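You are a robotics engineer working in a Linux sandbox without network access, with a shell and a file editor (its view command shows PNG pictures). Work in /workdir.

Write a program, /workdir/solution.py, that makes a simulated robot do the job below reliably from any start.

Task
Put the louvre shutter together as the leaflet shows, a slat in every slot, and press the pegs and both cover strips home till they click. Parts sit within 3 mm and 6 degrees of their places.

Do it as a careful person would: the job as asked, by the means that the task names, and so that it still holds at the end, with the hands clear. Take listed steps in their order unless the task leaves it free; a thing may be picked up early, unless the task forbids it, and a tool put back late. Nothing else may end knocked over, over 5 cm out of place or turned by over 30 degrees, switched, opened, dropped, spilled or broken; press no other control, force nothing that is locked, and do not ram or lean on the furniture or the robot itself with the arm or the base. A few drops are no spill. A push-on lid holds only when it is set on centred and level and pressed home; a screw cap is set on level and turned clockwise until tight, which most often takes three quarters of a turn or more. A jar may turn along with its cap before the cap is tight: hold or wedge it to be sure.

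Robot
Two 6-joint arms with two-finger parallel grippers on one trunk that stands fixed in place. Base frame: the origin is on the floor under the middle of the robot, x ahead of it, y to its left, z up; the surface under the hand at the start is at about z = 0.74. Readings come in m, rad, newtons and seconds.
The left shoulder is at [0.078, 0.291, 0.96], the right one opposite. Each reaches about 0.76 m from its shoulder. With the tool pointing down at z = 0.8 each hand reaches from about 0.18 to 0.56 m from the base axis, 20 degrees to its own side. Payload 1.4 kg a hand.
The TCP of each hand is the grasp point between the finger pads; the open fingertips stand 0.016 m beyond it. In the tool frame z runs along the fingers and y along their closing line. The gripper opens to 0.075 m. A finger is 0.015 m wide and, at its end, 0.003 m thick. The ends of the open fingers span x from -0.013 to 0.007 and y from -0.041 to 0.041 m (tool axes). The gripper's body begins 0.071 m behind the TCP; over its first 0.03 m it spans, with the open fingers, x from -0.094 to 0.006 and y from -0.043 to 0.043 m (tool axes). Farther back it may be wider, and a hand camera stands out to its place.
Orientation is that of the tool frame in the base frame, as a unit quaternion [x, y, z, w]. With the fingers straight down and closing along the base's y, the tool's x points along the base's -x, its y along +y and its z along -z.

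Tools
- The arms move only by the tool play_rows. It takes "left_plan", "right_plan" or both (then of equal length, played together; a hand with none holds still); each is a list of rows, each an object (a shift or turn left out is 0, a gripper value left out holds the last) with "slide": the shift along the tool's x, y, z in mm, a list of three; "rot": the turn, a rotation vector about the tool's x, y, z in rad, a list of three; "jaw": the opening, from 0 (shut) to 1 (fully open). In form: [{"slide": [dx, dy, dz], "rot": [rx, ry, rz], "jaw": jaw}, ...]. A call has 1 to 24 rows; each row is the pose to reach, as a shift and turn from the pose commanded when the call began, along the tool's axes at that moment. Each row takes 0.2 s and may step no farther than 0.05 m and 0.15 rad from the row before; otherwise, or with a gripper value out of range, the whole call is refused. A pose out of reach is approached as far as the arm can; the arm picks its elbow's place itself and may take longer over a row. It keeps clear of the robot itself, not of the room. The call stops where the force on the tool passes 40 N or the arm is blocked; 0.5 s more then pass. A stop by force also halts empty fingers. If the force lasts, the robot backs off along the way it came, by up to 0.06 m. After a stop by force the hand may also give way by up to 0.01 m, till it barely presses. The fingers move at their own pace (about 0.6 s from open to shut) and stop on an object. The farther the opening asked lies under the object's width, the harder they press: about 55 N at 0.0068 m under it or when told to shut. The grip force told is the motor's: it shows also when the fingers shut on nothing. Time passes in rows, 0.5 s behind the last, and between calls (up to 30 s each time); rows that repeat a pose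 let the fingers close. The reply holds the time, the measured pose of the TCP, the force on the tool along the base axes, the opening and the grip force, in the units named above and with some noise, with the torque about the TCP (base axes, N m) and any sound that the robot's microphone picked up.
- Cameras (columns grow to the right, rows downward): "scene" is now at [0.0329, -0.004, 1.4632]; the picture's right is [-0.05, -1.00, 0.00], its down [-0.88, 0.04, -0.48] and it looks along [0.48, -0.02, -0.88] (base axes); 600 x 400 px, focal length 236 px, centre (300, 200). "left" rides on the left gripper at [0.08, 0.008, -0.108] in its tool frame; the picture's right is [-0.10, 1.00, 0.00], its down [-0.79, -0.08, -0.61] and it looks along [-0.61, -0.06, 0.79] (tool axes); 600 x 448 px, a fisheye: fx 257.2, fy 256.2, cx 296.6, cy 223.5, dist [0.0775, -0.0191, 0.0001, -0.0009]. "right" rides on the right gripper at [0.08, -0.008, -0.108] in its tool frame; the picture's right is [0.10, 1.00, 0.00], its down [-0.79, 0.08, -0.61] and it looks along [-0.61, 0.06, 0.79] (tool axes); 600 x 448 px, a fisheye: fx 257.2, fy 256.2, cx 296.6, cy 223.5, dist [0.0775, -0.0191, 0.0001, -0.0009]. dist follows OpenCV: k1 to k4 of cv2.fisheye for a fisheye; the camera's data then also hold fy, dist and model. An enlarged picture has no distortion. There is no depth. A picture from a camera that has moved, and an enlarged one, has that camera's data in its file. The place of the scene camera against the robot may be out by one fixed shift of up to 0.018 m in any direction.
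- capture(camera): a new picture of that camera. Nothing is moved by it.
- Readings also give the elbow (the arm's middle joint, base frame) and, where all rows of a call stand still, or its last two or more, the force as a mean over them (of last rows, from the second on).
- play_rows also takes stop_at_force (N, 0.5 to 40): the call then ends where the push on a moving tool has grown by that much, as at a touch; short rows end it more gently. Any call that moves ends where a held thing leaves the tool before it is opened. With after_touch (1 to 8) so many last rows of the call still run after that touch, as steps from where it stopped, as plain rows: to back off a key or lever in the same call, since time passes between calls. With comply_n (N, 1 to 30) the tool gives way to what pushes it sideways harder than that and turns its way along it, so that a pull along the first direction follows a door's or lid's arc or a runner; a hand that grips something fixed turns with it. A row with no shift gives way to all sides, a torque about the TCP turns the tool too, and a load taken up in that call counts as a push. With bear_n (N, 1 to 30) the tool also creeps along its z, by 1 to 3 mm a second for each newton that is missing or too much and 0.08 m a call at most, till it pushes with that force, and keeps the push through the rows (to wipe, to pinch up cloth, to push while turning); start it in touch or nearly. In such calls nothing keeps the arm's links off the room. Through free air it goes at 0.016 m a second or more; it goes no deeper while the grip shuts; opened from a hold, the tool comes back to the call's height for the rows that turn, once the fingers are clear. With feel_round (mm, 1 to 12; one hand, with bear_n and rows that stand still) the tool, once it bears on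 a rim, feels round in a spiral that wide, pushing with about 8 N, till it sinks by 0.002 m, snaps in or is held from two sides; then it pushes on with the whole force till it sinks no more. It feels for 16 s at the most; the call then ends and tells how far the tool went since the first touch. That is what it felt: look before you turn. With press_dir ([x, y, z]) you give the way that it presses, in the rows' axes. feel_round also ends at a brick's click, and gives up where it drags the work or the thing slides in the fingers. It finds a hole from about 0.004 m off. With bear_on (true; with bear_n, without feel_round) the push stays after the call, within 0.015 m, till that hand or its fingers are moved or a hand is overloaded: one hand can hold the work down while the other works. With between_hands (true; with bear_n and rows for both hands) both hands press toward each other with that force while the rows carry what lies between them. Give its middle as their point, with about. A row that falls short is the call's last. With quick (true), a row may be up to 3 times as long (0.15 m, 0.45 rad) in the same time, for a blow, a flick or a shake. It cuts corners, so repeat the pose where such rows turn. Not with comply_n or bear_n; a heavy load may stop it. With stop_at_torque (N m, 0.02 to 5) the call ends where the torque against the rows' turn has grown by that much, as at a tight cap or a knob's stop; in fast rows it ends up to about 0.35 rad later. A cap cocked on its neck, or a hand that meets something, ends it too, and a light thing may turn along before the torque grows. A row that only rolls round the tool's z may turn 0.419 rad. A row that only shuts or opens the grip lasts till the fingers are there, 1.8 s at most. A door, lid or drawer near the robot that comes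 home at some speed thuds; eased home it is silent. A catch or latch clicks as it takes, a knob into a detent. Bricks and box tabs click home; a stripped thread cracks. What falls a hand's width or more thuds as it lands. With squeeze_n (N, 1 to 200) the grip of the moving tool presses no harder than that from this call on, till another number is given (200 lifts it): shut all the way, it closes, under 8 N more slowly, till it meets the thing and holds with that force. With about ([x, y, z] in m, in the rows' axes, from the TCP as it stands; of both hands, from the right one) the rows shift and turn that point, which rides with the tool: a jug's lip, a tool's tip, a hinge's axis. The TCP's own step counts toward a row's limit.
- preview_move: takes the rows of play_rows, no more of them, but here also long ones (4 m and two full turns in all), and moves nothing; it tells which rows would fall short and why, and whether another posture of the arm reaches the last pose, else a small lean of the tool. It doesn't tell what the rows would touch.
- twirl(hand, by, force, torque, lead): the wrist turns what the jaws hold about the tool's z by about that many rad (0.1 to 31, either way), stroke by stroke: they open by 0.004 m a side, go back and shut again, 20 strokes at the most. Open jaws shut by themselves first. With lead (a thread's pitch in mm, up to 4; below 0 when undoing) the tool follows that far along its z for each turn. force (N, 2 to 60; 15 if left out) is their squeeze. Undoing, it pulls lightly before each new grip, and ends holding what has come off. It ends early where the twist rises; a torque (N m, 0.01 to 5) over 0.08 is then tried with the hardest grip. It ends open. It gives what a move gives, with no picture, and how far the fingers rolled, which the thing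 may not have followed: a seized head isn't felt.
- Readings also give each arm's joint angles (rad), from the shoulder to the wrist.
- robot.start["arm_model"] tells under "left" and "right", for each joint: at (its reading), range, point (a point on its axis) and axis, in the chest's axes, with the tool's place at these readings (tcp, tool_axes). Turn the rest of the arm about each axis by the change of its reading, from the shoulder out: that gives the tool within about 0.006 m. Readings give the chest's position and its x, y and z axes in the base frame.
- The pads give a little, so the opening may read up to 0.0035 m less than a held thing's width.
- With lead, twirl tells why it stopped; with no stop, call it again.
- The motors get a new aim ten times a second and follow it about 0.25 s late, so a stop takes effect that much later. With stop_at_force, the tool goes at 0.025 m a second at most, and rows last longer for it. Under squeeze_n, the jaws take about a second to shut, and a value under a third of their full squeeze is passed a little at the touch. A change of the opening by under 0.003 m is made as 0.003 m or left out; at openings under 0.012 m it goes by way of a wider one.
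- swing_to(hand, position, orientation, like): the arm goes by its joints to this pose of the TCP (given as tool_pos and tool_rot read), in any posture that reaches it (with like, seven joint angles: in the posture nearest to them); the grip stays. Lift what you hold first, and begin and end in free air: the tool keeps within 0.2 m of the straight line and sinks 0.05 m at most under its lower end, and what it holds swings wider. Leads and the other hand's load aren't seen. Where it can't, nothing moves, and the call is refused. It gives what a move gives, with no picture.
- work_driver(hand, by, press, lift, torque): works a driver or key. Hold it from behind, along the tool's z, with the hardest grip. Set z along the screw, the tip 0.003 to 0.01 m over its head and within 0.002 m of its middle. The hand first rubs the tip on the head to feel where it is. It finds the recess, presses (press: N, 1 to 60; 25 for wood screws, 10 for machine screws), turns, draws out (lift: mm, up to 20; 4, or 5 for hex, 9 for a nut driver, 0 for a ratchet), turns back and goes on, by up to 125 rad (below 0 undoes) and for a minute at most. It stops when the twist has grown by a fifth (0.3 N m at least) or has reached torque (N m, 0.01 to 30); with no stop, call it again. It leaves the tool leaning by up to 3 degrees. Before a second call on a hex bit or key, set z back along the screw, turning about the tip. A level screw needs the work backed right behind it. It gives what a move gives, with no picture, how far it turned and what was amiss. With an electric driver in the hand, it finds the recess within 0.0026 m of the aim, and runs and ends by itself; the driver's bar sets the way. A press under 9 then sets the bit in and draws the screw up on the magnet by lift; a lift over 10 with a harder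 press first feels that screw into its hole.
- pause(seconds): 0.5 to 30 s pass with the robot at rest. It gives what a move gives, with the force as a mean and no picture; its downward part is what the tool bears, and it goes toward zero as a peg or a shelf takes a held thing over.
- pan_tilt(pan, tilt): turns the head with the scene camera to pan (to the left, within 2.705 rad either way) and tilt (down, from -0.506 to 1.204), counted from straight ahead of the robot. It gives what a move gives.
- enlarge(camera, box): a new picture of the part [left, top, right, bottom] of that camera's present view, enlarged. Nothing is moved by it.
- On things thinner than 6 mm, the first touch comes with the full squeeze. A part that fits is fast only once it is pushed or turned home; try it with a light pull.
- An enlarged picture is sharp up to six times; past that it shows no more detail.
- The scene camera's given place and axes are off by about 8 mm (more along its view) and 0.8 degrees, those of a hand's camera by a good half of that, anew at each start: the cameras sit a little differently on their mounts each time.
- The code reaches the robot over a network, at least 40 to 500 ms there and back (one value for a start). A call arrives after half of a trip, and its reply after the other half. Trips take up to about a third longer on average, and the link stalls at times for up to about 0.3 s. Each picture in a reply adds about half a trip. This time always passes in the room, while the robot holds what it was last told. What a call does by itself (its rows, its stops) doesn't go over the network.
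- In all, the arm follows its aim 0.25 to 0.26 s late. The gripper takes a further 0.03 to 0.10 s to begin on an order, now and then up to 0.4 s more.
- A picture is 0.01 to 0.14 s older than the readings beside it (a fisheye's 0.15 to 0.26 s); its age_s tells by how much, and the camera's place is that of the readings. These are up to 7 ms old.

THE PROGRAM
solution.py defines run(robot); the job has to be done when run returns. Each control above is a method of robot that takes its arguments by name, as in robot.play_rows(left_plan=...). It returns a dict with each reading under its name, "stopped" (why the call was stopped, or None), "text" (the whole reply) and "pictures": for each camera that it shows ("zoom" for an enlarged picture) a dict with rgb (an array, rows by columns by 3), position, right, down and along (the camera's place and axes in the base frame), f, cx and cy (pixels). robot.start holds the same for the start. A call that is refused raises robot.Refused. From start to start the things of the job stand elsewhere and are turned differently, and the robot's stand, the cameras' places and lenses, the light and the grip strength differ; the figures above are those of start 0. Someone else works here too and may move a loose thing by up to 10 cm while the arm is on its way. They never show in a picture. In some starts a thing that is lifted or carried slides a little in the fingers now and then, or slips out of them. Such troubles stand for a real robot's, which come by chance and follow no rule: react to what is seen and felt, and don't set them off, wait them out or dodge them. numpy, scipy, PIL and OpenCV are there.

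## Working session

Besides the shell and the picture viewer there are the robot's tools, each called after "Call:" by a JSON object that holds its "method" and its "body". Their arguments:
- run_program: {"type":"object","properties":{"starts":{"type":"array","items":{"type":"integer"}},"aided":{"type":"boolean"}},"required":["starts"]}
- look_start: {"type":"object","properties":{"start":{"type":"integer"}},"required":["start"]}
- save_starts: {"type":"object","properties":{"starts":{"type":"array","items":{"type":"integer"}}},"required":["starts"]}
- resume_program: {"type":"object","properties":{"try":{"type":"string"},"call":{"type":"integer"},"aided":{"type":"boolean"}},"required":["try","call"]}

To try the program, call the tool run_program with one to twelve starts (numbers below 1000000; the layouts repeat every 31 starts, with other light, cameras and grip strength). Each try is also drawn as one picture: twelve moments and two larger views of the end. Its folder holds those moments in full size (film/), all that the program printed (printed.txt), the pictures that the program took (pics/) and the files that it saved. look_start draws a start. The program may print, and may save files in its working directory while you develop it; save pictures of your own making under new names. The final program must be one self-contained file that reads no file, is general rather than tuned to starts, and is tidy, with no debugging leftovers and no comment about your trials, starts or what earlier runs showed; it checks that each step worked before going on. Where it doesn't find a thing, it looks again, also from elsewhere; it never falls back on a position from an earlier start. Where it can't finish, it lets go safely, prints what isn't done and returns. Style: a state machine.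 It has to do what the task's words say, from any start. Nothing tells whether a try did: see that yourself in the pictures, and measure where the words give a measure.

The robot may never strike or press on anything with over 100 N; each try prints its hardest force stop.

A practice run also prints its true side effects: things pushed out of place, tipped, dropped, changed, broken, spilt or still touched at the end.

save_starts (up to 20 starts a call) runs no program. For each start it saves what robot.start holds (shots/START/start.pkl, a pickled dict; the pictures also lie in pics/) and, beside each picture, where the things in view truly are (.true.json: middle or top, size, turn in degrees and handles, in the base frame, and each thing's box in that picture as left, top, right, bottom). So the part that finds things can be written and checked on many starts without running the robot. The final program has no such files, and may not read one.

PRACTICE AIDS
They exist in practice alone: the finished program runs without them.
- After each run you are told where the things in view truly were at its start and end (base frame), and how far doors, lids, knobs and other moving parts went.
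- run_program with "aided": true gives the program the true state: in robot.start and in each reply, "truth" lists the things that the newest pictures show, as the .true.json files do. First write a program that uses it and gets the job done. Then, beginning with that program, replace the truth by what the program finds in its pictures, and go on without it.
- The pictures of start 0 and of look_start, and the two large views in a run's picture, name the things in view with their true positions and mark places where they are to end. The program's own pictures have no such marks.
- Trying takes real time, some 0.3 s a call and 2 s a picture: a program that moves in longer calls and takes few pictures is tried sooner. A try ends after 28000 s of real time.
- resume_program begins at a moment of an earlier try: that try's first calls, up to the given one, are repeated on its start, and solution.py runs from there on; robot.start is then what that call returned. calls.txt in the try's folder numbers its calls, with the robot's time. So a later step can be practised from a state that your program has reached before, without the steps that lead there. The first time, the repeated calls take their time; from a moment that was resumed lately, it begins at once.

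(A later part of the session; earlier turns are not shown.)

```bash
cd /workdir && cat src/d_search.py src/b_parts.py
```

```text
# ---------------------------------------------------------------- finding things on the bench

CELL = 2 * MM
GRID_ORIGIN, GRID_SIZE = np.array([0.1, -0.7]), (420, 650)
GRID = GRID_ORIGIN + CELL * np.dstack(np.meshgrid(*map(np.arange, GRID_SIZE)))


def top_view(views, z):
    """The pictures laid on the level plane at height z; columns run along x and rows along y."""
    points = np.dstack([GRID, np.full(GRID.shape[:2], z)])
    image, best = np.zeros(points.shape, np.float32), np.zeros(GRID.shape[:2])
    for view in views:
        pixels = view.project(points)
        merit = np.minimum(pixels, view.size - 1 - pixels).min(-1) * view.focal[0] ** 2
        image[merit > best] = sample(view.rgb, pixels)[merit > best]
        best = np.maximum(best, merit)
    return image / np.float32(views[0].level)


def cells(points):
    """Rows and columns of the grid under points."""
    index = np.clip(np.nan_to_num((points[..., :2] - GRID_ORIGIN) / CELL + 0.5), 0, np.array(GRID_SIZE) - 1).astype(int)
    return index[..., 1], index[..., 0]


def outline(points):
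    """The convex outline of points, as a polygon on the grid."""
    return cv2.convexHull(np.int32(np.round((points[:, :2] - GRID_ORIGIN) / CELL)))


def disc(radius):
    size = 2 * round(radius / CELL) + 1
    return cv2.getStructuringElement(cv2.MORPH_ELLIPSE, (size, size))


def woodiness(image):
    """Above 0 for wood, below 0 for the green that covers most of a top view's middle."""
    tint = (image[..., 0] - image[..., 1]) / (image[..., 0] + image[..., 1] + 20)
    middle = (np.abs(GRID - (0.5, -0.12)) < (0.13, 0.25)).all(-1)
    return tint - np.percentile(tint[middle], 30) - 0.055


def find_bars(image, colour, length, width, count, row=(0,)):
    """The best places (merit, x, y, yaw) in a top view for a wooden rectangle, or for a row of them side by side."""
    side = int(np.hypot(*GRID_SIZE))
    value, wood = image @ np.float32(colour), np.clip(woodiness(image) * 30, -1, 1)
    layers = np.dstack([cv2.Sobel(value, -1, 1, 0) / 80, cv2.Sobel(value, -1, 0, 1) / 80, wood])
    long, wide = round(length / CELL), max(1, round(width / CELL))
    found = []
    for yaw in np.linspace(0, np.pi, round(0.6 * long) + 10, endpoint=False):
        back = np.c_[rot((0, 0, yaw))[:2, :2], np.zeros(2)]
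        back[:, 2] = np.array(GRID_SIZE) / 2 - back[:, :2] @ (side / 2, side / 2)
        turned = cv2.warpAffine(cv2.transform(layers, rot((0, 0, -yaw))), back, (side, side),
                                flags=cv2.INTER_LINEAR | cv2.WARP_INVERSE_MAP)
        along, across, wood = cv2.split(np.clip(turned, -1, 1))
        along, across = cv2.blur(along, (1, wide)), cv2.blur(across, (long, 1))
        merit = 3 * cv2.blur(wood, (long, wide)) - 3
        for sign in (1, -1):
            merit += np.roll(cv2.dilate(sign * across, np.ones((3, 1))), sign * wide // 2, 0)
            merit += 0.7 * np.roll(cv2.dilate(sign * along, np.ones((1, 5))), sign * long // 2, 1)
        merit = cv2.GaussianBlur(sum(np.roll(merit, -round(y / CELL), 0) for y in row) / len(row) / 3.4, (0, 0), 0.8)
        for v, u in np.argwhere((merit > 0.4) & (merit >= cv2.dilate(merit, np.ones((9, 9))))):
            found.append((merit[v, u], *(GRID_ORIGIN + CELL * (back @ (u, v, 1))), yaw))
    found, best = np.array(sorted(found, reverse=True)).reshape(-1, 4), []
    while len(found) and len(best) < count:
        best.append(found[0])
        local = (found[:, 1:3] - found[0, 1:3]) @ rot((0, 0, found[0, 3]))[:2, :2]
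        found = found[(np.abs(local[:, 0]) > length / 2) | (np.abs(local[:, 1]) > max(0.8 * width, 18 * MM))]
    return best


class Bench:
    """A map of the bench without the kit: its free top, and what stands on it or beside it."""
    WALL_GAP = 25 * MM

    def __init__(self, views, known):
        image = cv2.GaussianBlur(top_view(views, TABLE), (0, 0), 0.8)
        green = np.uint8((woodiness(image) < 0) & (image[..., 1] > 1.15 * image[..., 2]))
        green = cv2.morphologyEx(cv2.morphologyEx(green, cv2.MORPH_CLOSE, disc(4 * MM)), cv2.MORPH_OPEN, disc(4 * MM))
        x, y = GRID[..., 0], GRID[..., 1]
        rows = np.abs(y[:, 0] + 0.05) < 0.3
        self.front = np.percentile(np.where(green, x, 9).min(1)[rows], 30)
        columns = (x[0] > self.front + 0.02) & (x[0] < 0.9)
        self.left_edge = np.percentile(np.where(green, y, -9).max(0)[columns], 75)
        eye, hidden = views[0].camera.world()[:3, 3], np.zeros_like(green)
        for points in known:
            cv2.fillConvexPoly(hidden, outline(eye + (points - eye) * ((TABLE - eye[2]) / (points - eye)[:, 2:])), 1)
        on_top = (x > self.front) & (y < self.left_edge)
        other = np.uint8(on_top & ((green | cv2.dilate(hidden, disc(6 * MM))) == 0))
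        other = cv2.morphologyEx(other, cv2.MORPH_OPEN, disc(6 * MM))
        tall = cv2.dilate(cv2.morphologyEx(other, cv2.MORPH_OPEN, disc(0.05)), disc(0.03)) & other
        tall = (tall > 0) & (x > 0.55) | (y > self.left_edge + self.WALL_GAP)
        self.to_low, self.to_tall, self.room = (CELL * cv2.distanceTransform(np.uint8(~taken), cv2.DIST_L2, 5)
                                                for taken in (other > 0, tall, (other > 0) | ~on_top))


# ---------------------------------------------------------------- models of the parts

SLOT_X = -87.57 * MM + 25 * MM * np.arange(9)
SLOT_SLANT = np.radians(40)
RAIL_X, STILE_Y, PEG_Y, PIN_X, PIN_Y = 137 * MM, 78 * MM, 74 * MM, 85 * MM, 73 * MM
OPENING, FINGERTIP = 75 * MM, 16 * MM
LIGHT_ON_DARK, PALE_ON_DARK, DARK_ON_LIGHT = (1.0, -0.5, 0.0), (0.6, 0.1, 0.0), (0.0, -1.0, 0.0)


def corners(low, high):
    return np.array(list(itertools.product(*zip(low, high))), float)


def block(half, chamfer=0.0, centre=(0, 0, 0)):
    """The corners of a box, with all its edges chamfered."""
    half = np.asarray(half, float)
    sizes = [half - chamfer * (1 - axis) for axis in np.eye(3)] if chamfer else [half]
    return np.vstack([corners(-size, size) for size in sizes]) + centre


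def rod(rings, centre=(0, 0, 0), sides=16):
    """The corners of an upright round rod, from (radius, height) pairs."""
    angles = np.arange(sides) * 2 * np.pi / sides
    return np.array([(r * np.cos(a), r * np.sin(a), z) for r, z in rings for a in angles]) + centre


class Shape:
    """Convex pieces that hide things, and points on the edges that a camera sees.

    An edge point has a place, a tangent, a direction into its face, that face's normal and the
    normal of the face beyond the edge.
    """

    def __init__(self, half, colour=LIGHT_ON_DARK, step=3 * MM):
        self.half, self.colour, self.step = np.asarray(half, float), np.float32(colour), step
        self.pieces, self.vertices, self.edges = [], np.zeros((0, 3)), np.zeros((0, 5, 3))

    def rim(self):
        """Points round the middle of the shape's box."""
        along = np.linspace(-self.half[0], self.half[0], 2 + int(self.half[0] / (14 * MM)))
        return np.array([(x, y, 0) for x in along for y in (-self.half[1], self.half[1])])

    def hull(self):
        """Points along the long edges of the shape's box."""
        return np.vstack([self.rim() + side * self.half[2] * EZ for side in (-1, 1)])

    def add_edge(self, a, b, face, beyond):
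        a, b = np.asarray(a, float), np.asarray(b, float)
        length, tangent = norm(b - a), unit(b - a)
        inward = np.cross(face, tangent)
        inward *= -np.sign(inward @ beyond)
        count, margin = max(3, round(length / self.step)), min(MM, length / 8)
        places = margin + (np.arange(count) + 0.5) / count * (length - 2 * margin)
        rows = [(a + s * tangent, tangent, inward, face, beyond) for s in places]
        self.edges = np.concatenate([self.edges, rows])

    def add_piece(self, points, edges=True, shortest=2.5 * MM):
        hull = ConvexHull(points)
        self.pieces.append(np.unique(hull.equations.round(7) + 0.0, axis=0))
        self.vertices = np.vstack([self.vertices, points[hull.vertices]])
        for i, neighbours in enumerate(hull.neighbors if edges else ()):
            for k, j in enumerate(neighbours):
                a, b = points[np.delete(hull.simplices[i], k)]
                face, beyond = hull.equations[i, :3], hull.equations[j, :3]
                if face @ beyond < 0.999 and norm(b - a) > shortest:
                    self.add_edge(a, b, face, beyond)
        return self

    def add_hole(self, centre, radius):
        out = rod([(1, 0)], sides=12)
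        rows = [(centre + radius * u, np.cross(EZ, u), u, EZ, -u) for u in out]
        self.edges = np.concatenate([self.edges, rows])

    def drop_edges(self, unwanted):
        self.edges = self.edges[~unwanted(*(self.edges[:, 0].T / MM))]


def moved_edges(T, edges):
    return edges @ T[:3, :3].T + np.outer((1, 0, 0, 0, 0), T[:3, 3])


def stile_shape(side):
    """The slots face -side along y and run down toward -x."""
    shape = Shape(np.array([155, 18, 16]) * MM)
    shape.add_piece(block(shape.half))
    shape.drop_edges(lambda x, y, z: (z > 15.9) & (y * side < -17.9)
                     & (np.abs(x[:, None] - SLOT_X / MM).min(1) < 5.4))
    top, mouth, back, width = 16 * MM, -18 * MM * side, -10 * MM * side, 4.4 * MM
    for x in SLOT_X:
        shape.add_edge((x - width, back, top), (x + width, back, top), EZ, -side * EY)
        for s in (-1, 1):
            shape.add_edge((x + s * width, mouth, top), (x + s * width, back, top), EZ, -s * EX)
    for s in (-1, 1):
        shape.add_hole((s * RAIL_X, (PEG_Y - STILE_Y) * side, top), 4.2 * MM)
        shape.add_hole((s * PIN_X, (PIN_Y - STILE_Y) * side, top), 3.25 * MM)
    return shape


def rail_shape():
    """Its length lies along x."""
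    shape = Shape(np.array([86, 18, 16]) * MM)
    shape.add_piece(block(np.array([60, 18, 16]) * MM))
    for s in (-1, 1):
        tenon = np.vstack([block(np.array([12, 12, 5]) * MM, centre=(s * 72 * MM, 0, 0)),
                           block(np.array([13, 10, 3]) * MM, centre=(s * 73 * MM, 0, 0))])
        shape.add_piece(tenon, shortest=4 * MM)
        shape.add_hole((s * PEG_Y, 0, 5 * MM), 4.3 * MM)
    shape.drop_edges(lambda x, y, z: (np.abs(np.abs(x) - 60) < 0.1) & (np.abs(y) < 12.1) & (np.abs(z) < 5.1))
    return shape


def slat_shape():
    """Its length lies along x and its thickness along y."""
    shape = Shape(np.array([67, 3, 16]) * MM, PALE_ON_DARK)
    return shape.add_piece(block(shape.half, 1.5 * MM), shortest=1.5 * MM)


def peg_shape():
    shape = Shape(np.array([4, 4, 20.5]) * MM, DARK_ON_LIGHT, MM)
    rings = np.array([(2.5, -20.5), (4, -16.5), (4, 20.5)]) * MM
    return shape.add_piece(rod(rings), shortest=MM)


def strip_shape():
    shape = Shape(np.array([117, 13, 5]) * MM, (1.0, -0.7, 0.0))
    return shape.add_piece(block(shape.half, 0.9 * MM))


def stand_shape(half, solid=False):
    shape = Shape(np.array(half) * MM, (1.0, -1.0, 0.0))
    return shape.add_piece(block(shape.half)) if solid else shape


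FINGER_FRONT = 6 * MM
FINGER_LEVELS = np.array([(16, -4.9, 1.7), (12, -9.2, 2.4), (0, -19.4, 4.5), (-11.5, -26.4, 6.6),
                          (-20, -32, 9.9), (-40, -44, 18.5), (-66, -58, 24)]) * MM  # z, rear x, thickness


def finger_shape(side):
    """Its pad lies in the plane y = 0 and faces -side; the other axes are the tool's."""
    shape = Shape(np.zeros(3))
    for levels in (FINGER_LEVELS[:4], FINGER_LEVELS[3:]):
        shape.add_piece(np.array([(x, side * y, z) for z, rear, thick in levels
                                  for x in (FINGER_FRONT, rear) for y in (0, thick)]), edges=False)
    return shape


def open_jaws_shape():
    """The outline of the fully open fingers, as their own camera sees it."""
    shape = Shape(np.zeros(3), DARK_ON_LIGHT, 0.7 * MM)
    for s in (-1, 1):
        pad = s * OPENING / 2
        outer = [(FINGER_FRONT, pad + s * thick, z) for z, _, thick in FINGER_LEVELS[:6]]
        rear = [(x, pad, z) for z, x, _ in FINGER_LEVELS[:5]]
        shape.add_edge((FINGER_FRONT, pad, FINGERTIP), rear[0], -s * EY, EZ)
        for line, face, beyond in ((outer, EX, s * EY), (rear, -s * EY, -EX)):
            for a, b in zip(line, line[1:]):
                shape.add_edge(a, b, face, beyond)
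    return shape


def palm_shape():
    shape = Shape(np.zeros(3))
    shape.add_piece(corners((-0.094, -0.05, -0.11), (0.01, 0.05, -0.064)), edges=False)
    shape.add_piece(corners((0.0, -0.022, -0.14), (0.11, 0.022, -0.1)), edges=False)
    return shape.add_piece(corners((-0.085, -0.04, -0.2), (0.0, 0.04, -0.11)), edges=False)


def link_shapes():
    """Rough boxes round the upper arm, the forearm and the wrist, by the number of their link."""
    boxes = {1: ((-0.04, -0.05, -0.04), (0.04, 0.05, 0.3)), 2: ((-0.04, -0.05, -0.04), (0.28, 0.05, 0.1)),
             3: ((-0.04, -0.05, -0.11), (0.08, 0.05, 0.04))}
    return {link: Shape(np.zeros(3)).add_piece(corners(*box), edges=False) for link, box in boxes.items()}


def hand_spheres():
    """Spheres round a hand, with a margin: centre, radius, and the side of the finger that carries it."""
    fingers = [(x, s * thick, z, 1.5 * MM, s) for z, rear, thick in FINGER_LEVELS[[0, 2, 4, 5]]
               for x in np.linspace(rear, FINGER_FRONT, 3) for s in (-1, 1)]
    palm = [(x, y, -0.088, 0.027, 0) for x in (-0.077, -0.011) for y in (-0.028, 0.028)]
    rest = [(0.085, 0, -0.118, 0.028, 0), (0.04, 0, -0.125, 0.02, 0),
            (-0.044, 0, -0.115, 0.05, 0), (-0.044, 0, -0.175, 0.055, 0)]
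    return np.array(fingers + palm + rest)


def box_distance(points, T, half):
    d = np.abs((points - T[:3, 3]) @ T[:3, :3]) - half
    return norm(np.maximum(d, 0)) + np.minimum(d.max(-1), 0)


# ---------------------------------------------------------------- ways to hold the parts

HALF_TURN = turn(z=np.pi)
SPHERES = hand_spheres()
Grasp = collections.namedtuple('Grasp', 'turn taken held opening roll')


class Grasps:
    """Tool poses on a part: as the fingers close (`taken`) and once the pads have squared it up (`held`).

    `turns` are the part's symmetries. The fingers can follow it into its seat up to `short` from home.
    """

    def __init__(self, shape, rows, turns, short=0.0):
        body = SPHERES[SPHERES[:, 4] == 0]
        rows = [row for row in rows
                if (box_distance(apply(row[0], body[:, :3]), np.eye(4), shape.half) > body[:, 3]).all()]
        self.taken, self.held, self.opening, self.roll, self.cost = map(np.array, zip(*rows))
        self.turns, self.short = np.array(turns), short

    def pick(self, costs):
        """The cheapest grasp by costs (turns, grasps)."""
        t, k = np.unravel_index(costs.argmin(), costs.shape)
        return Grasp(self.turns[t], self.turns[t] @ self.taken[k], self.held[k], self.opening[k], self.roll[k])


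def tip_grasp(x, z, pitch, roll=0.0):
    """The tool pose whose lowest fingertip corner lies at (x, z) on a part."""
    corner = 0.5 * MM + 3 * MM * np.clip(-2 * pitch, -1, 1)
    return (shift(x, 0, z + 4 * MM * abs(np.sin(pitch))) @ turn(x=roll) @ DOWN @ turn(y=pitch)
            @ shift(-corner, 0, -FINGERTIP))


def bar_grasps(shape, places, symmetric):
    rows = []
    for x, pitch, roll, flip in itertools.product(np.array(places) * MM, (0, -0.25, 0.25, -0.5, -0.7),
                                                  (0, -0.2, 0.2, -0.38, 0.38), (0,) if symmetric else (0, np.pi)):
        lean = turn(z=flip) @ shift(z=(8 + 19 * abs(roll)) * MM) @ DOWN @ turn(y=pitch)
        rows.append((shift(x) @ turn(x=roll) @ lean, shift(x) @ lean, (48 + 20 * abs(roll)) * MM, roll,
                     70 * x * x + 1.5 * pitch * pitch + 4 * abs(roll)))
    return Grasps(shape, rows, [np.eye(4), HALF_TURN][:1 + symmetric])


def slat_grasps(shape, astray=False):
    """A slat is held by its faces; one that has fallen flat has to be taken by its edges."""
    rows = [(tip_grasp(0, 5 * MM, pitch, roll), tip_grasp(0, 5 * MM, pitch), 20 * MM, roll,
             2 * abs(pitch) + 3 * abs(roll)) for pitch in (0, -0.2, 0.2, -0.4) for roll in (0, -0.1, 0.1)]
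    if not astray:
        return Grasps(shape, rows, [np.eye(4), HALF_TURN])
    rows += [(turn(x=np.pi / 2) @ tip_grasp(x * MM, -1.2 * MM, pitch),) * 2
             + (42 * MM, 0, 1 + abs(pitch) + abs(x) / 50) for x in (0, -25, 25) for pitch in (0, -0.25, 0.25, -0.5)]
    return Grasps(shape, rows, [np.eye(4), HALF_TURN, turn(x=np.pi), turn(y=np.pi)], 25 * MM)


def peg_grasps(shape, astray=False):
    """A peg is held by its head; on one that has fallen over, the fingers lean toward its tip."""
    tools = {pitch: tip_grasp(0, 12.5 * MM, pitch) for pitch in (0, -0.2, -0.35, -0.5, -0.62)}
    rows = [(T, T, 20 * MM, 0, 3 * pitch * pitch) for pitch, T in tools.items()]
    for pitch in (-0.85, -0.72, -0.6, 0.5, 0.6) if astray else ():
        T = turn(y=-np.sign(pitch) * np.pi / 2) @ tip_grasp(np.sign(pitch) * 12 * MM, -3.2 * MM, pitch)
        rows.append((T, T, 20 * MM, 0, 1))
    return Grasps(shape, rows, [turn(z=yaw) for yaw in np.arange(18) * np.pi / 9], 8 * MM * astray)


def strip_grasps(shape, astray=False):
    """A strip is best held where one of its ends lies just below the camera; a fallen one leaves less room."""
    costs = {-60: 0, -45: 0.1, -80: 0.5, -30: 0.6, 0: 2.5, 30: 3, 60: 3.5}
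    rows = [(tip_grasp(x * MM, z * MM, pitch),) * 2 + (opening * MM, 0, cost + 2 * pitch * pitch + (z > 0))
            for z, opening in ((-2.5, 38), (0.5, 32))[:1 + astray]
            for x, cost in costs.items() for pitch in (0, -0.2, 0.2, -0.35, -0.5, -0.62)]
    return Grasps(shape, rows, [np.eye(4), HALF_TURN])
```

```bash
cd /workdir && cat src/e_hand.py; sed -n 1,309p src/c_vision.py
```

```text
# ---------------------------------------------------------------- the hands

def tool_down(yaw, position, pitch=0.0):
    """Fingers down, the camera toward the robot at yaw 0; a pitch above 0 lifts the camera."""
    return flat(*position, yaw) @ DOWN @ turn(y=pitch)


class Hand:
    """An arm with its gripper and camera; it takes true poses and works against its joints' friction."""
    FINGERS, PALM, LINKS = {s: finger_shape(s) for s in (-1, 1)}, palm_shape(), link_shapes()
    FRICTION = np.array([4.9, 7.5, 2.6, 3.5, 4.0, 3.1]) * MM
    FLEX = np.array([0.216, 0.054, 0.012, 0.025, 0.127, 0.07])
    BACKLASH = np.array([2.1, 0, 0, 0, 0, 0]) * MM
    LEARNING = np.array([0.15, 0.15, 0.12, 0.15, 0.3, 0.3])
    MOST_YIELD, MOST_SWING = 0.18, 0.12

    def __init__(self, cell, name):
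        self.cell, self.name, self.side = cell, name, SIDE[name]
        start = cell.robot.start
        self.aim = self.motors = self.motors_of(start)
        self.arm = ArmModel(cell.belief, self.side, self.aim)
        self.mount = inv(forward(self.side, self.aim)) @ camera_pose(start['pictures'][name])
        self.camera = Body(cell.belief, self.mount, np.array([5, 5, 5, 8, 8, 8]) * MM, self.arm)
        self.view = View(start['pictures'][name], self.camera)
        self.lag, self.drag, self.backlash = np.zeros((3, 6))
        self.calibrated, self.adrift, self.lessons = False, False, 0
        self.held = self.way_out = None
        self.rest = inverse(self.side, tool_down(0, (0.19, 0.3 * self.side, 1.0), -0.15))
        self.rest[0] = 0.0 if name == 'left' else -1.0
        self.read(start)

    def motors_of(self, reply):
        """The joint readings, refined by the finer reading of the tool's place."""
        q = np.delete(reply[self.name + '_joint angles'], 2)
        links = chain(self.side, q)
        J = joint_twists(self.side, links, links[-1][:3, 3])[:3]
        return q + J.T @ np.linalg.solve(J @ J.T + 0.01 * np.eye(3), reply[self.name + '_tool_pos'] - links[-1][:3, 3])

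    def sense(self, motors):
        """The links stay behind their motors by backlash, and by flex under the motors' torque."""
        self.backlash = np.clip(self.backlash + 0.8 * (motors - self.motors), -self.BACKLASH, self.BACKLASH)
        self.motors = motors
        self.arm.read(motors - self.FLEX * (self.aim - motors) - self.backlash)

    def read(self, reply):
        self.sense(self.motors_of(reply))
        self.width, self.force = reply[self.name + '_grip_width'], np.array(reply[self.name + '_force'])

    def tool(self):
        return self.arm.world()

    def span(self):
        """How thick the held part is between the pads."""
        return 2 * self.held.shape.half[np.abs(self.held.T[1, :3]).argmax()]

    def holds(self):
        return -3.5 * MM < self.width - self.span() < 2 * MM

    def doubt_grip(self, sigma):
        """Allows for the held part having moved between the pads."""
        self.held.doubt(sigma, squared(inv(self.held.T) @ shift(z=8 * MM)))

    def solids(self):
        """Shapes and poses of everything on this arm that can hide something."""
        T, pad = self.tool(), (self.span() if self.held else self.width) / 2
        return ([(shape, T @ shift(y=s * pad)) for s, shape in self.FINGERS.items()]
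                + [(self.PALM, T)] + [(shape, self.arm.links[i]) for i, shape in self.LINKS.items()])

    def spheres(self, T, q, opening):
        """Centres (N, spheres, 3) and radii of spheres round the hand and the arm, for N poses."""
        local = SPHERES[:, :3] + np.multiply.outer(np.broadcast_to(opening, len(T)), np.outer(SPHERES[:, 4], EY) / 2)
        hand = local @ T[:, :3, :3].transpose(0, 2, 1) + T[:, None, :3, 3]
        q = q + self.arm.bias(self.arm.load)
        out = np.stack([np.cos(q[:, 0]), -self.side * np.sin(q[:, 0]), 0 * q[:, 0]], -1)
        upper, fore = (out * np.sin(a)[:, None] + EZ * np.cos(a)[:, None]
                       for a in (q[:, 1], q[:, 1] + q[:, 2] - FOREARM_BEND))
        elbow = arm_base(self.side) + 0.02 * out + UPPER_ARM * upper
        arm = np.stack([elbow - 0.09 * upper] + [elbow + FOREARM * fore * k / 3 for k in range(4)], 1)
        return np.concatenate([hand, apply(self.arm.seat(), arm)], 1), np.r_[SPHERES[:, 3], [0.062] * 5]

    def bulk(self, T=None):
        """Centres and radii of spheres that the other arm has to keep out of, now or at another pose."""
        T = self.tool() if T is None else T
        centres, radii = self.spheres(T[None], self.arm.rough_joints(T[None]), self.width)
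        load = apply(T @ self.held.T, self.held.shape.hull()) if self.held else np.zeros((0, 3))
        return np.vstack([centres[0], load]), np.r_[radii + self.cell.arms_apart, [15 * MM] * len(load)]

    def would_see(self, T, points):
        """The share of some points that the camera has in view, above the gripper, at tool poses (..., 4, 4)."""
        cameras = T @ self.mount
        pixels = self.view.lens((points - cameras[..., None, :3, 3]) @ cameras[..., :3, :3])
        return (self.view.shows(pixels, 30) & (pixels[..., 1] < 0.68 * self.view.size[1])).mean(-1)

    def play(self, aims, jaw=None, step=35 * MM, hold=1, **options):
        """Runs the motors' aim through joint angles; tells whether it got through unstopped."""
        path = []
        for a, b in zip([self.aim] + list(aims), aims):
            for count in itertools.count(1):
                part = [a + (b - a) * i / count for i in range(count + 1)]
                poses = [forward(self.side, q) for q in part]
                moves = np.array([twist(A, B) for A, B in zip(poses, poses[1:])])
                if (norm(moves[:, :3]).max() <= step and norm(moves[:, 3:]).max() <= min(0.14, 8 * step)
                        and np.abs(b - a).max() <= count * self.MOST_SWING):
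                    break
            path += part[1:]
        jaw_row = 2 * len(path) // 3
        path += path[-1:] * hold
        for first in range(0, len(path), 24):
            part, origin = path[first:first + 24], forward(self.side, self.aim)
            moves = [twist(origin, forward(self.side, q)) for q in part]
            rows = [{'slide': (d[:3] / MM).tolist(), 'rot': d[3:].tolist()} for d in moves]
            if jaw is not None and first <= jaw_row < first + 24:
                rows[jaw_row - first]['jaw'] = float(np.clip(jaw / OPENING, 0, 1))
            reply = self.cell.call('play_rows', **{self.name + '_plan': rows}, **options)
            ended = bool(reply['stopped']) or 'out of reach' in reply['text']
            self.aim = self.aim_shown(reply) if ended else part[-1]
            self.adrift |= ended
            for hand in self.cell.hands:
                hand.read(reply)
            if ended:
                return False
        return True

    def aim_shown(self, reply):
        """Where the motors aim after a call that ended early, by their readings and the force they bear."""
        motors, force = self.motors_of(reply), np.array(reply[self.name + '_force'])
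        return motors + self.lag + (self.give(-force) if norm(force) > 4 else self.give(self.weight() * EZ))

    def weight(self):
        return self.held.weight if self.held else 0.0

    def give(self, force):
        """How far the soft joints yield to a force on the tool."""
        return force @ joint_twists(self.side, self.arm.links, self.tool()[:3, 3])[:3] / STIFFNESS * (1 + self.FLEX)

    def drive(self, goals, force=0 * EZ, **how):
        """Goes through joint readings, aiming ahead for friction and load, and beyond for a push."""
        if self.adrift and norm(self.force) < 4:
            self.aim = self.arm.q + self.lag + self.give(self.weight() * EZ) + self.FRICTION * self.drag
            self.adrift, self.lessons = False, 0
        give, aims = self.give(force + self.weight() * EZ), []
        give *= self.MOST_YIELD / max(np.abs(give).max(), self.MOST_YIELD)
        for goal, last in zip(goals, [self.arm.q] + goals):
            self.drag = np.clip(self.drag + (goal - last) / 0.001, -1, 1)
            aims.append(goal + self.lag + give + self.FRICTION * self.drag)
        return self.play(aims, **how)

    def go(self, goals, free=True, **how):
        """Goes through joint readings; in free air, it learns how far the joints stay behind."""
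        if not self.drive(goals, **how):
            raise Setback(f'the {self.name} hand was stopped on its way')
        if free:
            behind = (goals[-1] - self.arm.q) * (np.abs(self.drag) > 0.9)
            self.lessons += 1
            self.lag = np.clip(self.lag + np.maximum(self.LEARNING, 1 / self.lessons) * behind, -0.05, 0.05)
            self.adrift |= np.abs(behind).max() > 0.06

    def straight(self, poses, pace):
        """Joint readings along straight lines through some poses."""
        goals = []
        for A, B in zip([self.tool()] + list(poses), poses):
            d = twist(A, B)
            count = int(np.ceil(max(norm(d[:3]) / pace, norm(d[3:]) / 0.1, 1)))
            goals += [self.arm.joints_for(between(A, B, (i + 1) / count)) for i in range(count)]
        return goals

    def line(self, *poses, pace=10 * MM, **how):
        self.go(self.straight(poses, pace), step=pace + 6 * MM, **how)

    def push(self, T, force):
        """Aims so far beyond a pose that the soft joints push with that force when held there."""
        return self.drive([self.arm.joints_for(T)], force, step=8 * MM)

    def relax(self):
        """Takes the push off."""
        self.drag = np.zeros(6)
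        self.drive([self.arm.q], step=15 * MM)

    def grip(self, opening):
        return self.play([self.aim], jaw=opening, hold=2)


# ---------------------------------------------------------------- the belief

class Belief:
    """A joint Gaussian over the errors of all its members (arms, cameras, parts)."""

    def __init__(self):
        self.cov, self.members = np.zeros((0, 0)), []

    def enrol(self, member, sigma):
        member.at = slice(len(self.cov), len(self.cov) + len(sigma))
        self.cov = np.pad(self.cov, (0, len(sigma)))
        self.members.append(member)
        self.widen(member.at, sigma)

    def widen(self, at, sigma, keep=1.0):
        """Keeps a share of what is known of some errors and adds new doubt to them."""
        keep = np.broadcast_to(keep, len(sigma))
        self.cov[at] *= keep[:, None]
        self.cov[:, at] *= keep
        self.cov[at, at] += np.diag(np.square(sigma))

    def loosen(self, moves):
        """Allows for bodies having moved together, each by a shift and turn in its parent's axes."""
        mode = np.zeros(len(self.cov))
        for body, move in moves.items():
            mode[body.at] = (np.reshape(move, (2, 3)) @ body.T[:3, :3]).ravel()
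        self.cov += np.outer(mode, mode)

    def update(self, H, residual):
        """A Kalman update with measurements of unit variance."""
        gain = np.linalg.solve(H @ self.cov @ H.T + np.eye(len(H)), H @ self.cov).T
        error = gain @ residual
        self.cov = self.cov - gain @ H @ self.cov
        self.cov = (self.cov + self.cov.T) / 2
        for member in self.members:
            member.correct(error[member.at])


class Body:
    """Something rigid, with an uncertain pose on its parent (None: the room)."""

    def __init__(self, belief, T, sigma, parent=None, shape=None, name=''):
        self.belief, self.T, self.parent, self.shape, self.name = belief, T.copy(), parent, shape, name
        belief.enrol(self, sigma)

    def world(self):
        return self.T if self.parent is None else self.parent.world() @ self.T

    def jacobian(self):
        J = np.zeros((6, len(self.belief.cov))) if self.parent is None else self.parent.jacobian()
        J[:, self.at] += adjoint(self.world())
        return J

    def correct(self, error):
        self.T = self.T @ from_twist(error)

    def put(self, parent, T, sigma):
        self.parent, self.T = parent, T.copy()
        self.belief.widen(self.at, sigma, 0.0)

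    def doubt(self, sigma, pivot=np.eye(4)):
        """Allows for its having moved along and about the axes of a pose on it."""
        self.belief.cov[self.at, self.at] += adjoint(pivot) * np.square(sigma) @ adjoint(pivot).T


def on_plane(distance, angle):
    """The doubt about something that lies flat."""
    return np.array([distance, distance, 0.1 * MM, 0.001, 0.001, angle])


SHOVED = on_plane(3 * MM, 0.02)


class ArmModel:
    """Where a tool truly is, given the joint readings.

    The errors are the arm's seat, joint offsets, sag under gravity and slack that changes as it moves.
    """
    SEAT, OFFSET, SAG, SLACK = (slice(6 * i, 6 * i + 6) for i in range(4))
    SLACK_SIGMA = np.array([1.3, 1.0, 1.0, 2.5, 2.2, 2.5]) * MM

    def __init__(self, belief, side, q):
        self.belief, self.side, self.error = belief, side, np.zeros(24)
        self.error[self.SAG] = np.array([0, 0.7, 1.5, 3.5, 0.5, 0]) * MM
        sigma = np.r_[15, 15, 10, 12, 12, 15, 15, 15, 20, 35, 25, 25, 0, 0.6, 1, 3, 3, 0] * MM
        belief.enrol(self, np.r_[sigma, self.SLACK_SIGMA])
        self.q = q
        self.read(q)

    def read(self, q):
        keep = np.exp(-np.abs(q - self.q) / np.array([0.04, 0.2, 0.2, 0.15, 0.1, 0.1]))
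        self.error[self.SLACK] *= keep
        self.belief.widen(slice(self.at.stop - 6, self.at.stop), self.SLACK_SIGMA * np.sqrt(1 - keep ** 2), keep)
        self.q, self.load = q, gravity_torques(self.side, chain(self.side, q))
        self.correct(0.0)

    def seat(self):
        return shift(*arm_base(self.side)) @ from_twist(self.error[self.SEAT]) @ shift(*-arm_base(self.side))

    def bias(self, load):
        return self.error[self.OFFSET] + self.error[self.SAG] * load + self.error[self.SLACK]

    def correct(self, error):
        self.error += error
        self.links = self.seat() @ np.array(chain(self.side, self.q + self.bias(self.load)))

    def world(self):
        return self.links[-1]

    def jacobian(self):
        J, joints = np.zeros((6, len(self.belief.cov))), joint_twists(self.side, self.links)
        J[:, self.at] = np.c_[adjoint(shift(*arm_base(self.side))), joints, joints * self.load, joints]
        return J

    def pose_at(self, q):
        return self.seat() @ forward(self.side, q + self.bias(self.load))

    def rough_joints(self, T):
        """The readings that go with true tool poses (..., 4, 4), with the sag as it is now."""
        return inverse(self.side, inv(self.seat()) @ T) - self.bias(self.load)

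    def joints_for(self, T):
        q = inverse(self.side, inv(self.seat()) @ T)
        if np.isnan(q).any():
            raise Setback('a pose is out of reach')
        return q - self.bias(gravity_torques(self.side, chain(self.side, q - self.bias(self.load))))


# ---------------------------------------------------------------- pictures

def camera_pose(picture):
    U, _, V = np.linalg.svd(np.c_[picture['right'], picture['down'], picture['along']])
    return pose(U @ V, picture['position'])


def sample(image, pixels):
    pixels = np.asarray(pixels, np.float32)
    return cv2.remap(image, pixels[..., 0], pixels[..., 1], cv2.INTER_LINEAR, borderMode=cv2.BORDER_REPLICATE)


class View:
    """A picture and the camera that took it."""

    def __init__(self, picture, camera):
        self.camera, self.rgb = camera, np.float32(picture['rgb'])
        self.size = np.array(self.rgb.shape[1::-1])
        self.focal = np.array([picture['f'], picture.get('fy', picture['f'])])
        self.centre = np.array([picture['cx'], picture['cy']]) - 0.5
        self.dist = picture['dist'] if picture.get('model') == 'fisheye' else None
        self.level = max(np.percentile(self.rgb[::4, ::4, 1], 70), 40) / 120

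    def lens(self, points):
        """Pixels of points given in the camera's axes."""
        if self.dist is None:
            return self.centre + self.focal * points[..., :2] / np.maximum(points[..., 2:], MM)
        radius = norm(points[..., :2])
        angle = np.arctan2(radius, points[..., 2])
        bent = angle * np.polyval(np.r_[self.dist[::-1], 1], angle ** 2)
        return self.centre + self.focal * points[..., :2] * (bent / np.maximum(radius, 1e-9))[..., None]

    def project(self, points):
        return self.lens(apply(inv(self.camera.world()), points))

    def shows(self, pixels, margin=4):
        inside = ((pixels > margin) & (pixels < self.size - 1 - margin)).all(-1)
        return inside if self.dist is None else inside & (norm(pixels - self.centre) < 1.08 * self.focal[0])

    def channel(self, colour, blur):
        return cv2.GaussianBlur(self.rgb @ colour / np.float32(self.level), (0, 0), blur)


def first_hit(eye, rays, shape, T, grow=0.0):
    """How far rays go till they enter a shape; infinite where they miss it."""
    eye, rays = apply(inv(T), eye), rays @ T[:3, :3]
    nearest = np.full(len(rays), np.inf)
    for planes in shape.pieces:
        slope = rays @ planes[:, :3].T
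        reach = (grow - planes[:, 3] - planes[:, :3] @ eye) / np.where(np.abs(slope) < 1e-9, 1e-9, slope)
        enter = np.where(slope <= -1e-9, reach, -np.inf).max(1)
        leave = np.where(slope > -1e-9, reach, np.inf).min(1)
        nearest = np.where((enter < leave) & (enter > 0), np.minimum(nearest, enter), nearest)
    return nearest


class Fit:
    """The pose of a body that lays its edges on those of a picture."""
    FLOOR = np.array([0.15, 0.15, 0.15, 1.5, 1.5, 1.5]) * MM
    CONTRAST = 6.0

    def __init__(self, view, body, others):
        self.view, self.body = view, body
        self.start = inv(view.camera.world()) @ body.world()
        self.H = adjoint(inv(body.world())) @ (body.jacobian() - view.camera.jacobian())
        self.cov = self.H @ body.belief.cov @ self.H.T + np.diag(self.FLOOR ** 2) / 100
        self.others = [(shape, inv(body.world()) @ T, grow, alike) for shape, T, grow, alike in others]
        self.image = view.channel(body.shape.colour, 0.6)
        self.offset, self.info, self.score, self.count = np.zeros(6), np.zeros((6, 6)), 0.0, 0
        self.edges = self.visible_edges(self.offset)

    def visible_edges(self, offset):
        shape, T = self.body.shape, self.start @ from_twist(offset)
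        eye, up = inv(T)[:3, 3], self.body.world()[2, :3]
        place, _, _, face, beyond = shape.edges.transpose(1, 0, 2)
        rays = unit(place - eye)
        outline = (rays * beyond).sum(1) > -0.02
        lit = ((face - beyond) @ up > 0.6) & (self.body.name not in ('peg', 'strip'))
        seen = apply(T, place)
        edges = shape.edges[((rays * face).sum(1) < -0.02) & (outline | lit) & (seen[:, 2] > 0)
                            & self.view.shows(self.view.lens(seen))]
        place, tangent, inward = edges[:, :3].transpose(1, 0, 2)
        rays, distance = unit(place - eye), norm(place - eye)
        outward = unit(np.cross(rays, tangent))
        outward *= -np.sign((outward * inward).sum(1))[:, None]
        past = unit(rays + outward * 2 / self.view.focal[0])
        keep = first_hit(eye, rays, shape, np.eye(4)) > distance - 2 * MM
        own = first_hit(eye, past, shape, np.eye(4)) + 8 * MM
        for other, U, grow, alike in self.others:
            keep &= first_hit(eye, rays, other, U, grow) > distance + grow
            if alike:
                keep &= first_hit(eye, past, other, U) >= own
        return edges[keep]

    def project(self, offset):
        """Pixels of the edge points, their normals toward the face, and their change with the offset."""
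        T = self.start @ from_twist(offset)
        place, tangent, inward = self.edges[:, :3].transpose(1, 0, 2)
        pixels = self.view.lens(apply(T, place))
        G = np.stack([self.view.lens(apply(T, place + 1e-5 * e)) - pixels for e in np.eye(3)], -1) / 1e-5
        normals = unit(np.einsum('nij,nj->ni', G, tangent)) @ [[0, 1], [-1, 0]]
        normals *= np.sign(np.einsum('ni,nij,nj->n', normals, G, inward))[:, None]
        return pixels, normals, np.concatenate([G, np.cross(place[:, None], G)], -1)

    def guesses(self, count=3):
        """Likely offsets, from scoring many draws on ever sharper pictures."""
        pixels, normals, J = (a[::len(self.edges) // 150 + 1] for a in self.project(np.zeros(6)))
        values, vectors = np.linalg.eigh(self.cov)
        root = vectors * np.sqrt(np.maximum(values, 0))
        moves = (J @ root).reshape(-1, 6)
        values, vectors = np.linalg.eigh(moves.T @ moves / len(pixels))
        root, moves, spread = root @ vectors, moves @ vectors, np.sqrt(np.maximum(values, 1e-9))
        if spread.max() < 1.2:
            return [np.zeros(6)]
        random = np.random.default_rng(0)
        best, jitter = np.zeros((1, 6)), np.full(6, 1.4)
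        for blur in np.geomspace(max(spread.max() / 5, 1.5), 1.2, 4):
            image = self.view.channel(self.body.shape.colour, blur)
            slopes = np.dstack(np.gradient(image)[::-1]) * np.float32(blur * 2.5 / 25)
            draws = np.vstack([best, best[np.arange(2500) % len(best)] + random.normal(size=(2500, 6)) * jitter])
            seen = sample(slopes, pixels + (draws @ moves.T).reshape(len(draws), -1, 2))
            merit = np.tanh((seen * normals).sum(-1)).mean(1) - 0.004 * (draws ** 2).sum(1)
            draws, best = draws[np.argsort(-merit)[:600]], []
            while len(draws) and len(best) < 12:
                best.append(draws[0])
                draws = draws[norm((draws - draws[0]) * spread) > 1.5 * blur]
            best, jitter = np.array(best), np.minimum(0.8 * blur / spread, 0.8)
        return list(best[:count] @ root.T)

    def measure(self, pixels, normals, reach):
        """How far along the normals the picture's edges lie, and how strong they are."""
        steps = np.arange(-reach - 1.5, reach + 1.51, 0.5)
        line = pixels[:, None] + steps[:, None] * normals[:, None]
        along = normals[:, None] @ [[0, 1], [-1, 0]]
        profile = sum(sample(self.image, line + k * along) for k in (-1, 0, 1)) / 3
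        slope, steps, rows = profile[:, 4:] - profile[:, :-4], steps[2:-2], np.arange(len(pixels))
        peak = (slope[:, 1:-1] >= slope[:, :-2]) & (slope[:, 1:-1] > slope[:, 2:])
        j = 1 + np.argmax(peak * slope[:, 1:-1] * np.exp(-0.5 * (steps[1:-1] / reach) ** 2), 1)
        a, b, c = slope[rows, j - 1], slope[rows, j], slope[rows, j + 1]
        where = steps[j] + 0.25 * np.clip((a - c) / np.minimum(a - 2 * b + c, -1e-6), -2, 2)
        return where, np.where(peak[rows, j - 1] & (b > self.CONTRAST), b, 0.0)

    def refine(self, offset):
        """Fits the offset, along with how much too fat the picture shows the body."""
        prior, fat = np.linalg.inv(self.cov), 0.0
        self.edges = self.visible_edges(offset)
        if len(self.edges) < 8:
            return 0.0, offset, np.zeros((6, 6)), np.zeros(6), self.edges
        coarse = max(1.0, 0.3 * MM * self.view.focal[0] / norm(self.start[:3, 3]))
        for reach in np.array([4, 3, 2, 2]) * coarse:
            pixels, normals, J = self.project(offset)
            J = np.einsum('ni,nij->nj', normals, J)
            where, strength = self.measure(pixels, normals, reach)
            target = where + J @ offset
            for _ in range(3):
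                miss = target - J @ offset - fat
                weight = np.minimum(strength / 20, 1) / (1 + (2.5 * miss / reach) ** 2) ** 2 * (3 / reach) ** 2
                share = weight / (weight.sum() + 4 / coarse ** 2)
                spare = (J - share @ J).T * weight
                info, pull = spare @ J, spare @ target
                offset = np.linalg.solve(info + prior, pull)
                fat = np.clip(share @ (target - J @ offset), -coarse, coarse)
        agree = (strength > 0) * np.exp(-0.5 * ((target - J @ offset - fat / 2) / (0.8 * coarse)) ** 2)
        return agree.mean() - 0.002 * offset @ prior @ offset, offset, info, pull, self.edges

    def solve(self):
        if len(self.edges) >= 8:
            results = [self.refine(guess) for guess in self.guesses()]
            self.score, self.offset, self.info, self.pull, self.edges = max(results, key=lambda r: r[0])
            self.count = len(self.edges)
        return self

    def accept(self):
        """Tells the belief what was seen, allowing for small errors that all edge points share."""
        soften = np.linalg.inv(np.eye(6) + self.info * self.FLOOR ** 2)
        info, pull = soften @ self.info, soften @ self.pull
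        values, vectors = np.linalg.eigh((info + info.T) / 2)
        root, vectors = np.sqrt(values[values > 1]), vectors[:, values > 1]
        self.body.belief.update((vectors * root).T @ self.H, vectors.T @ pull / root)
```

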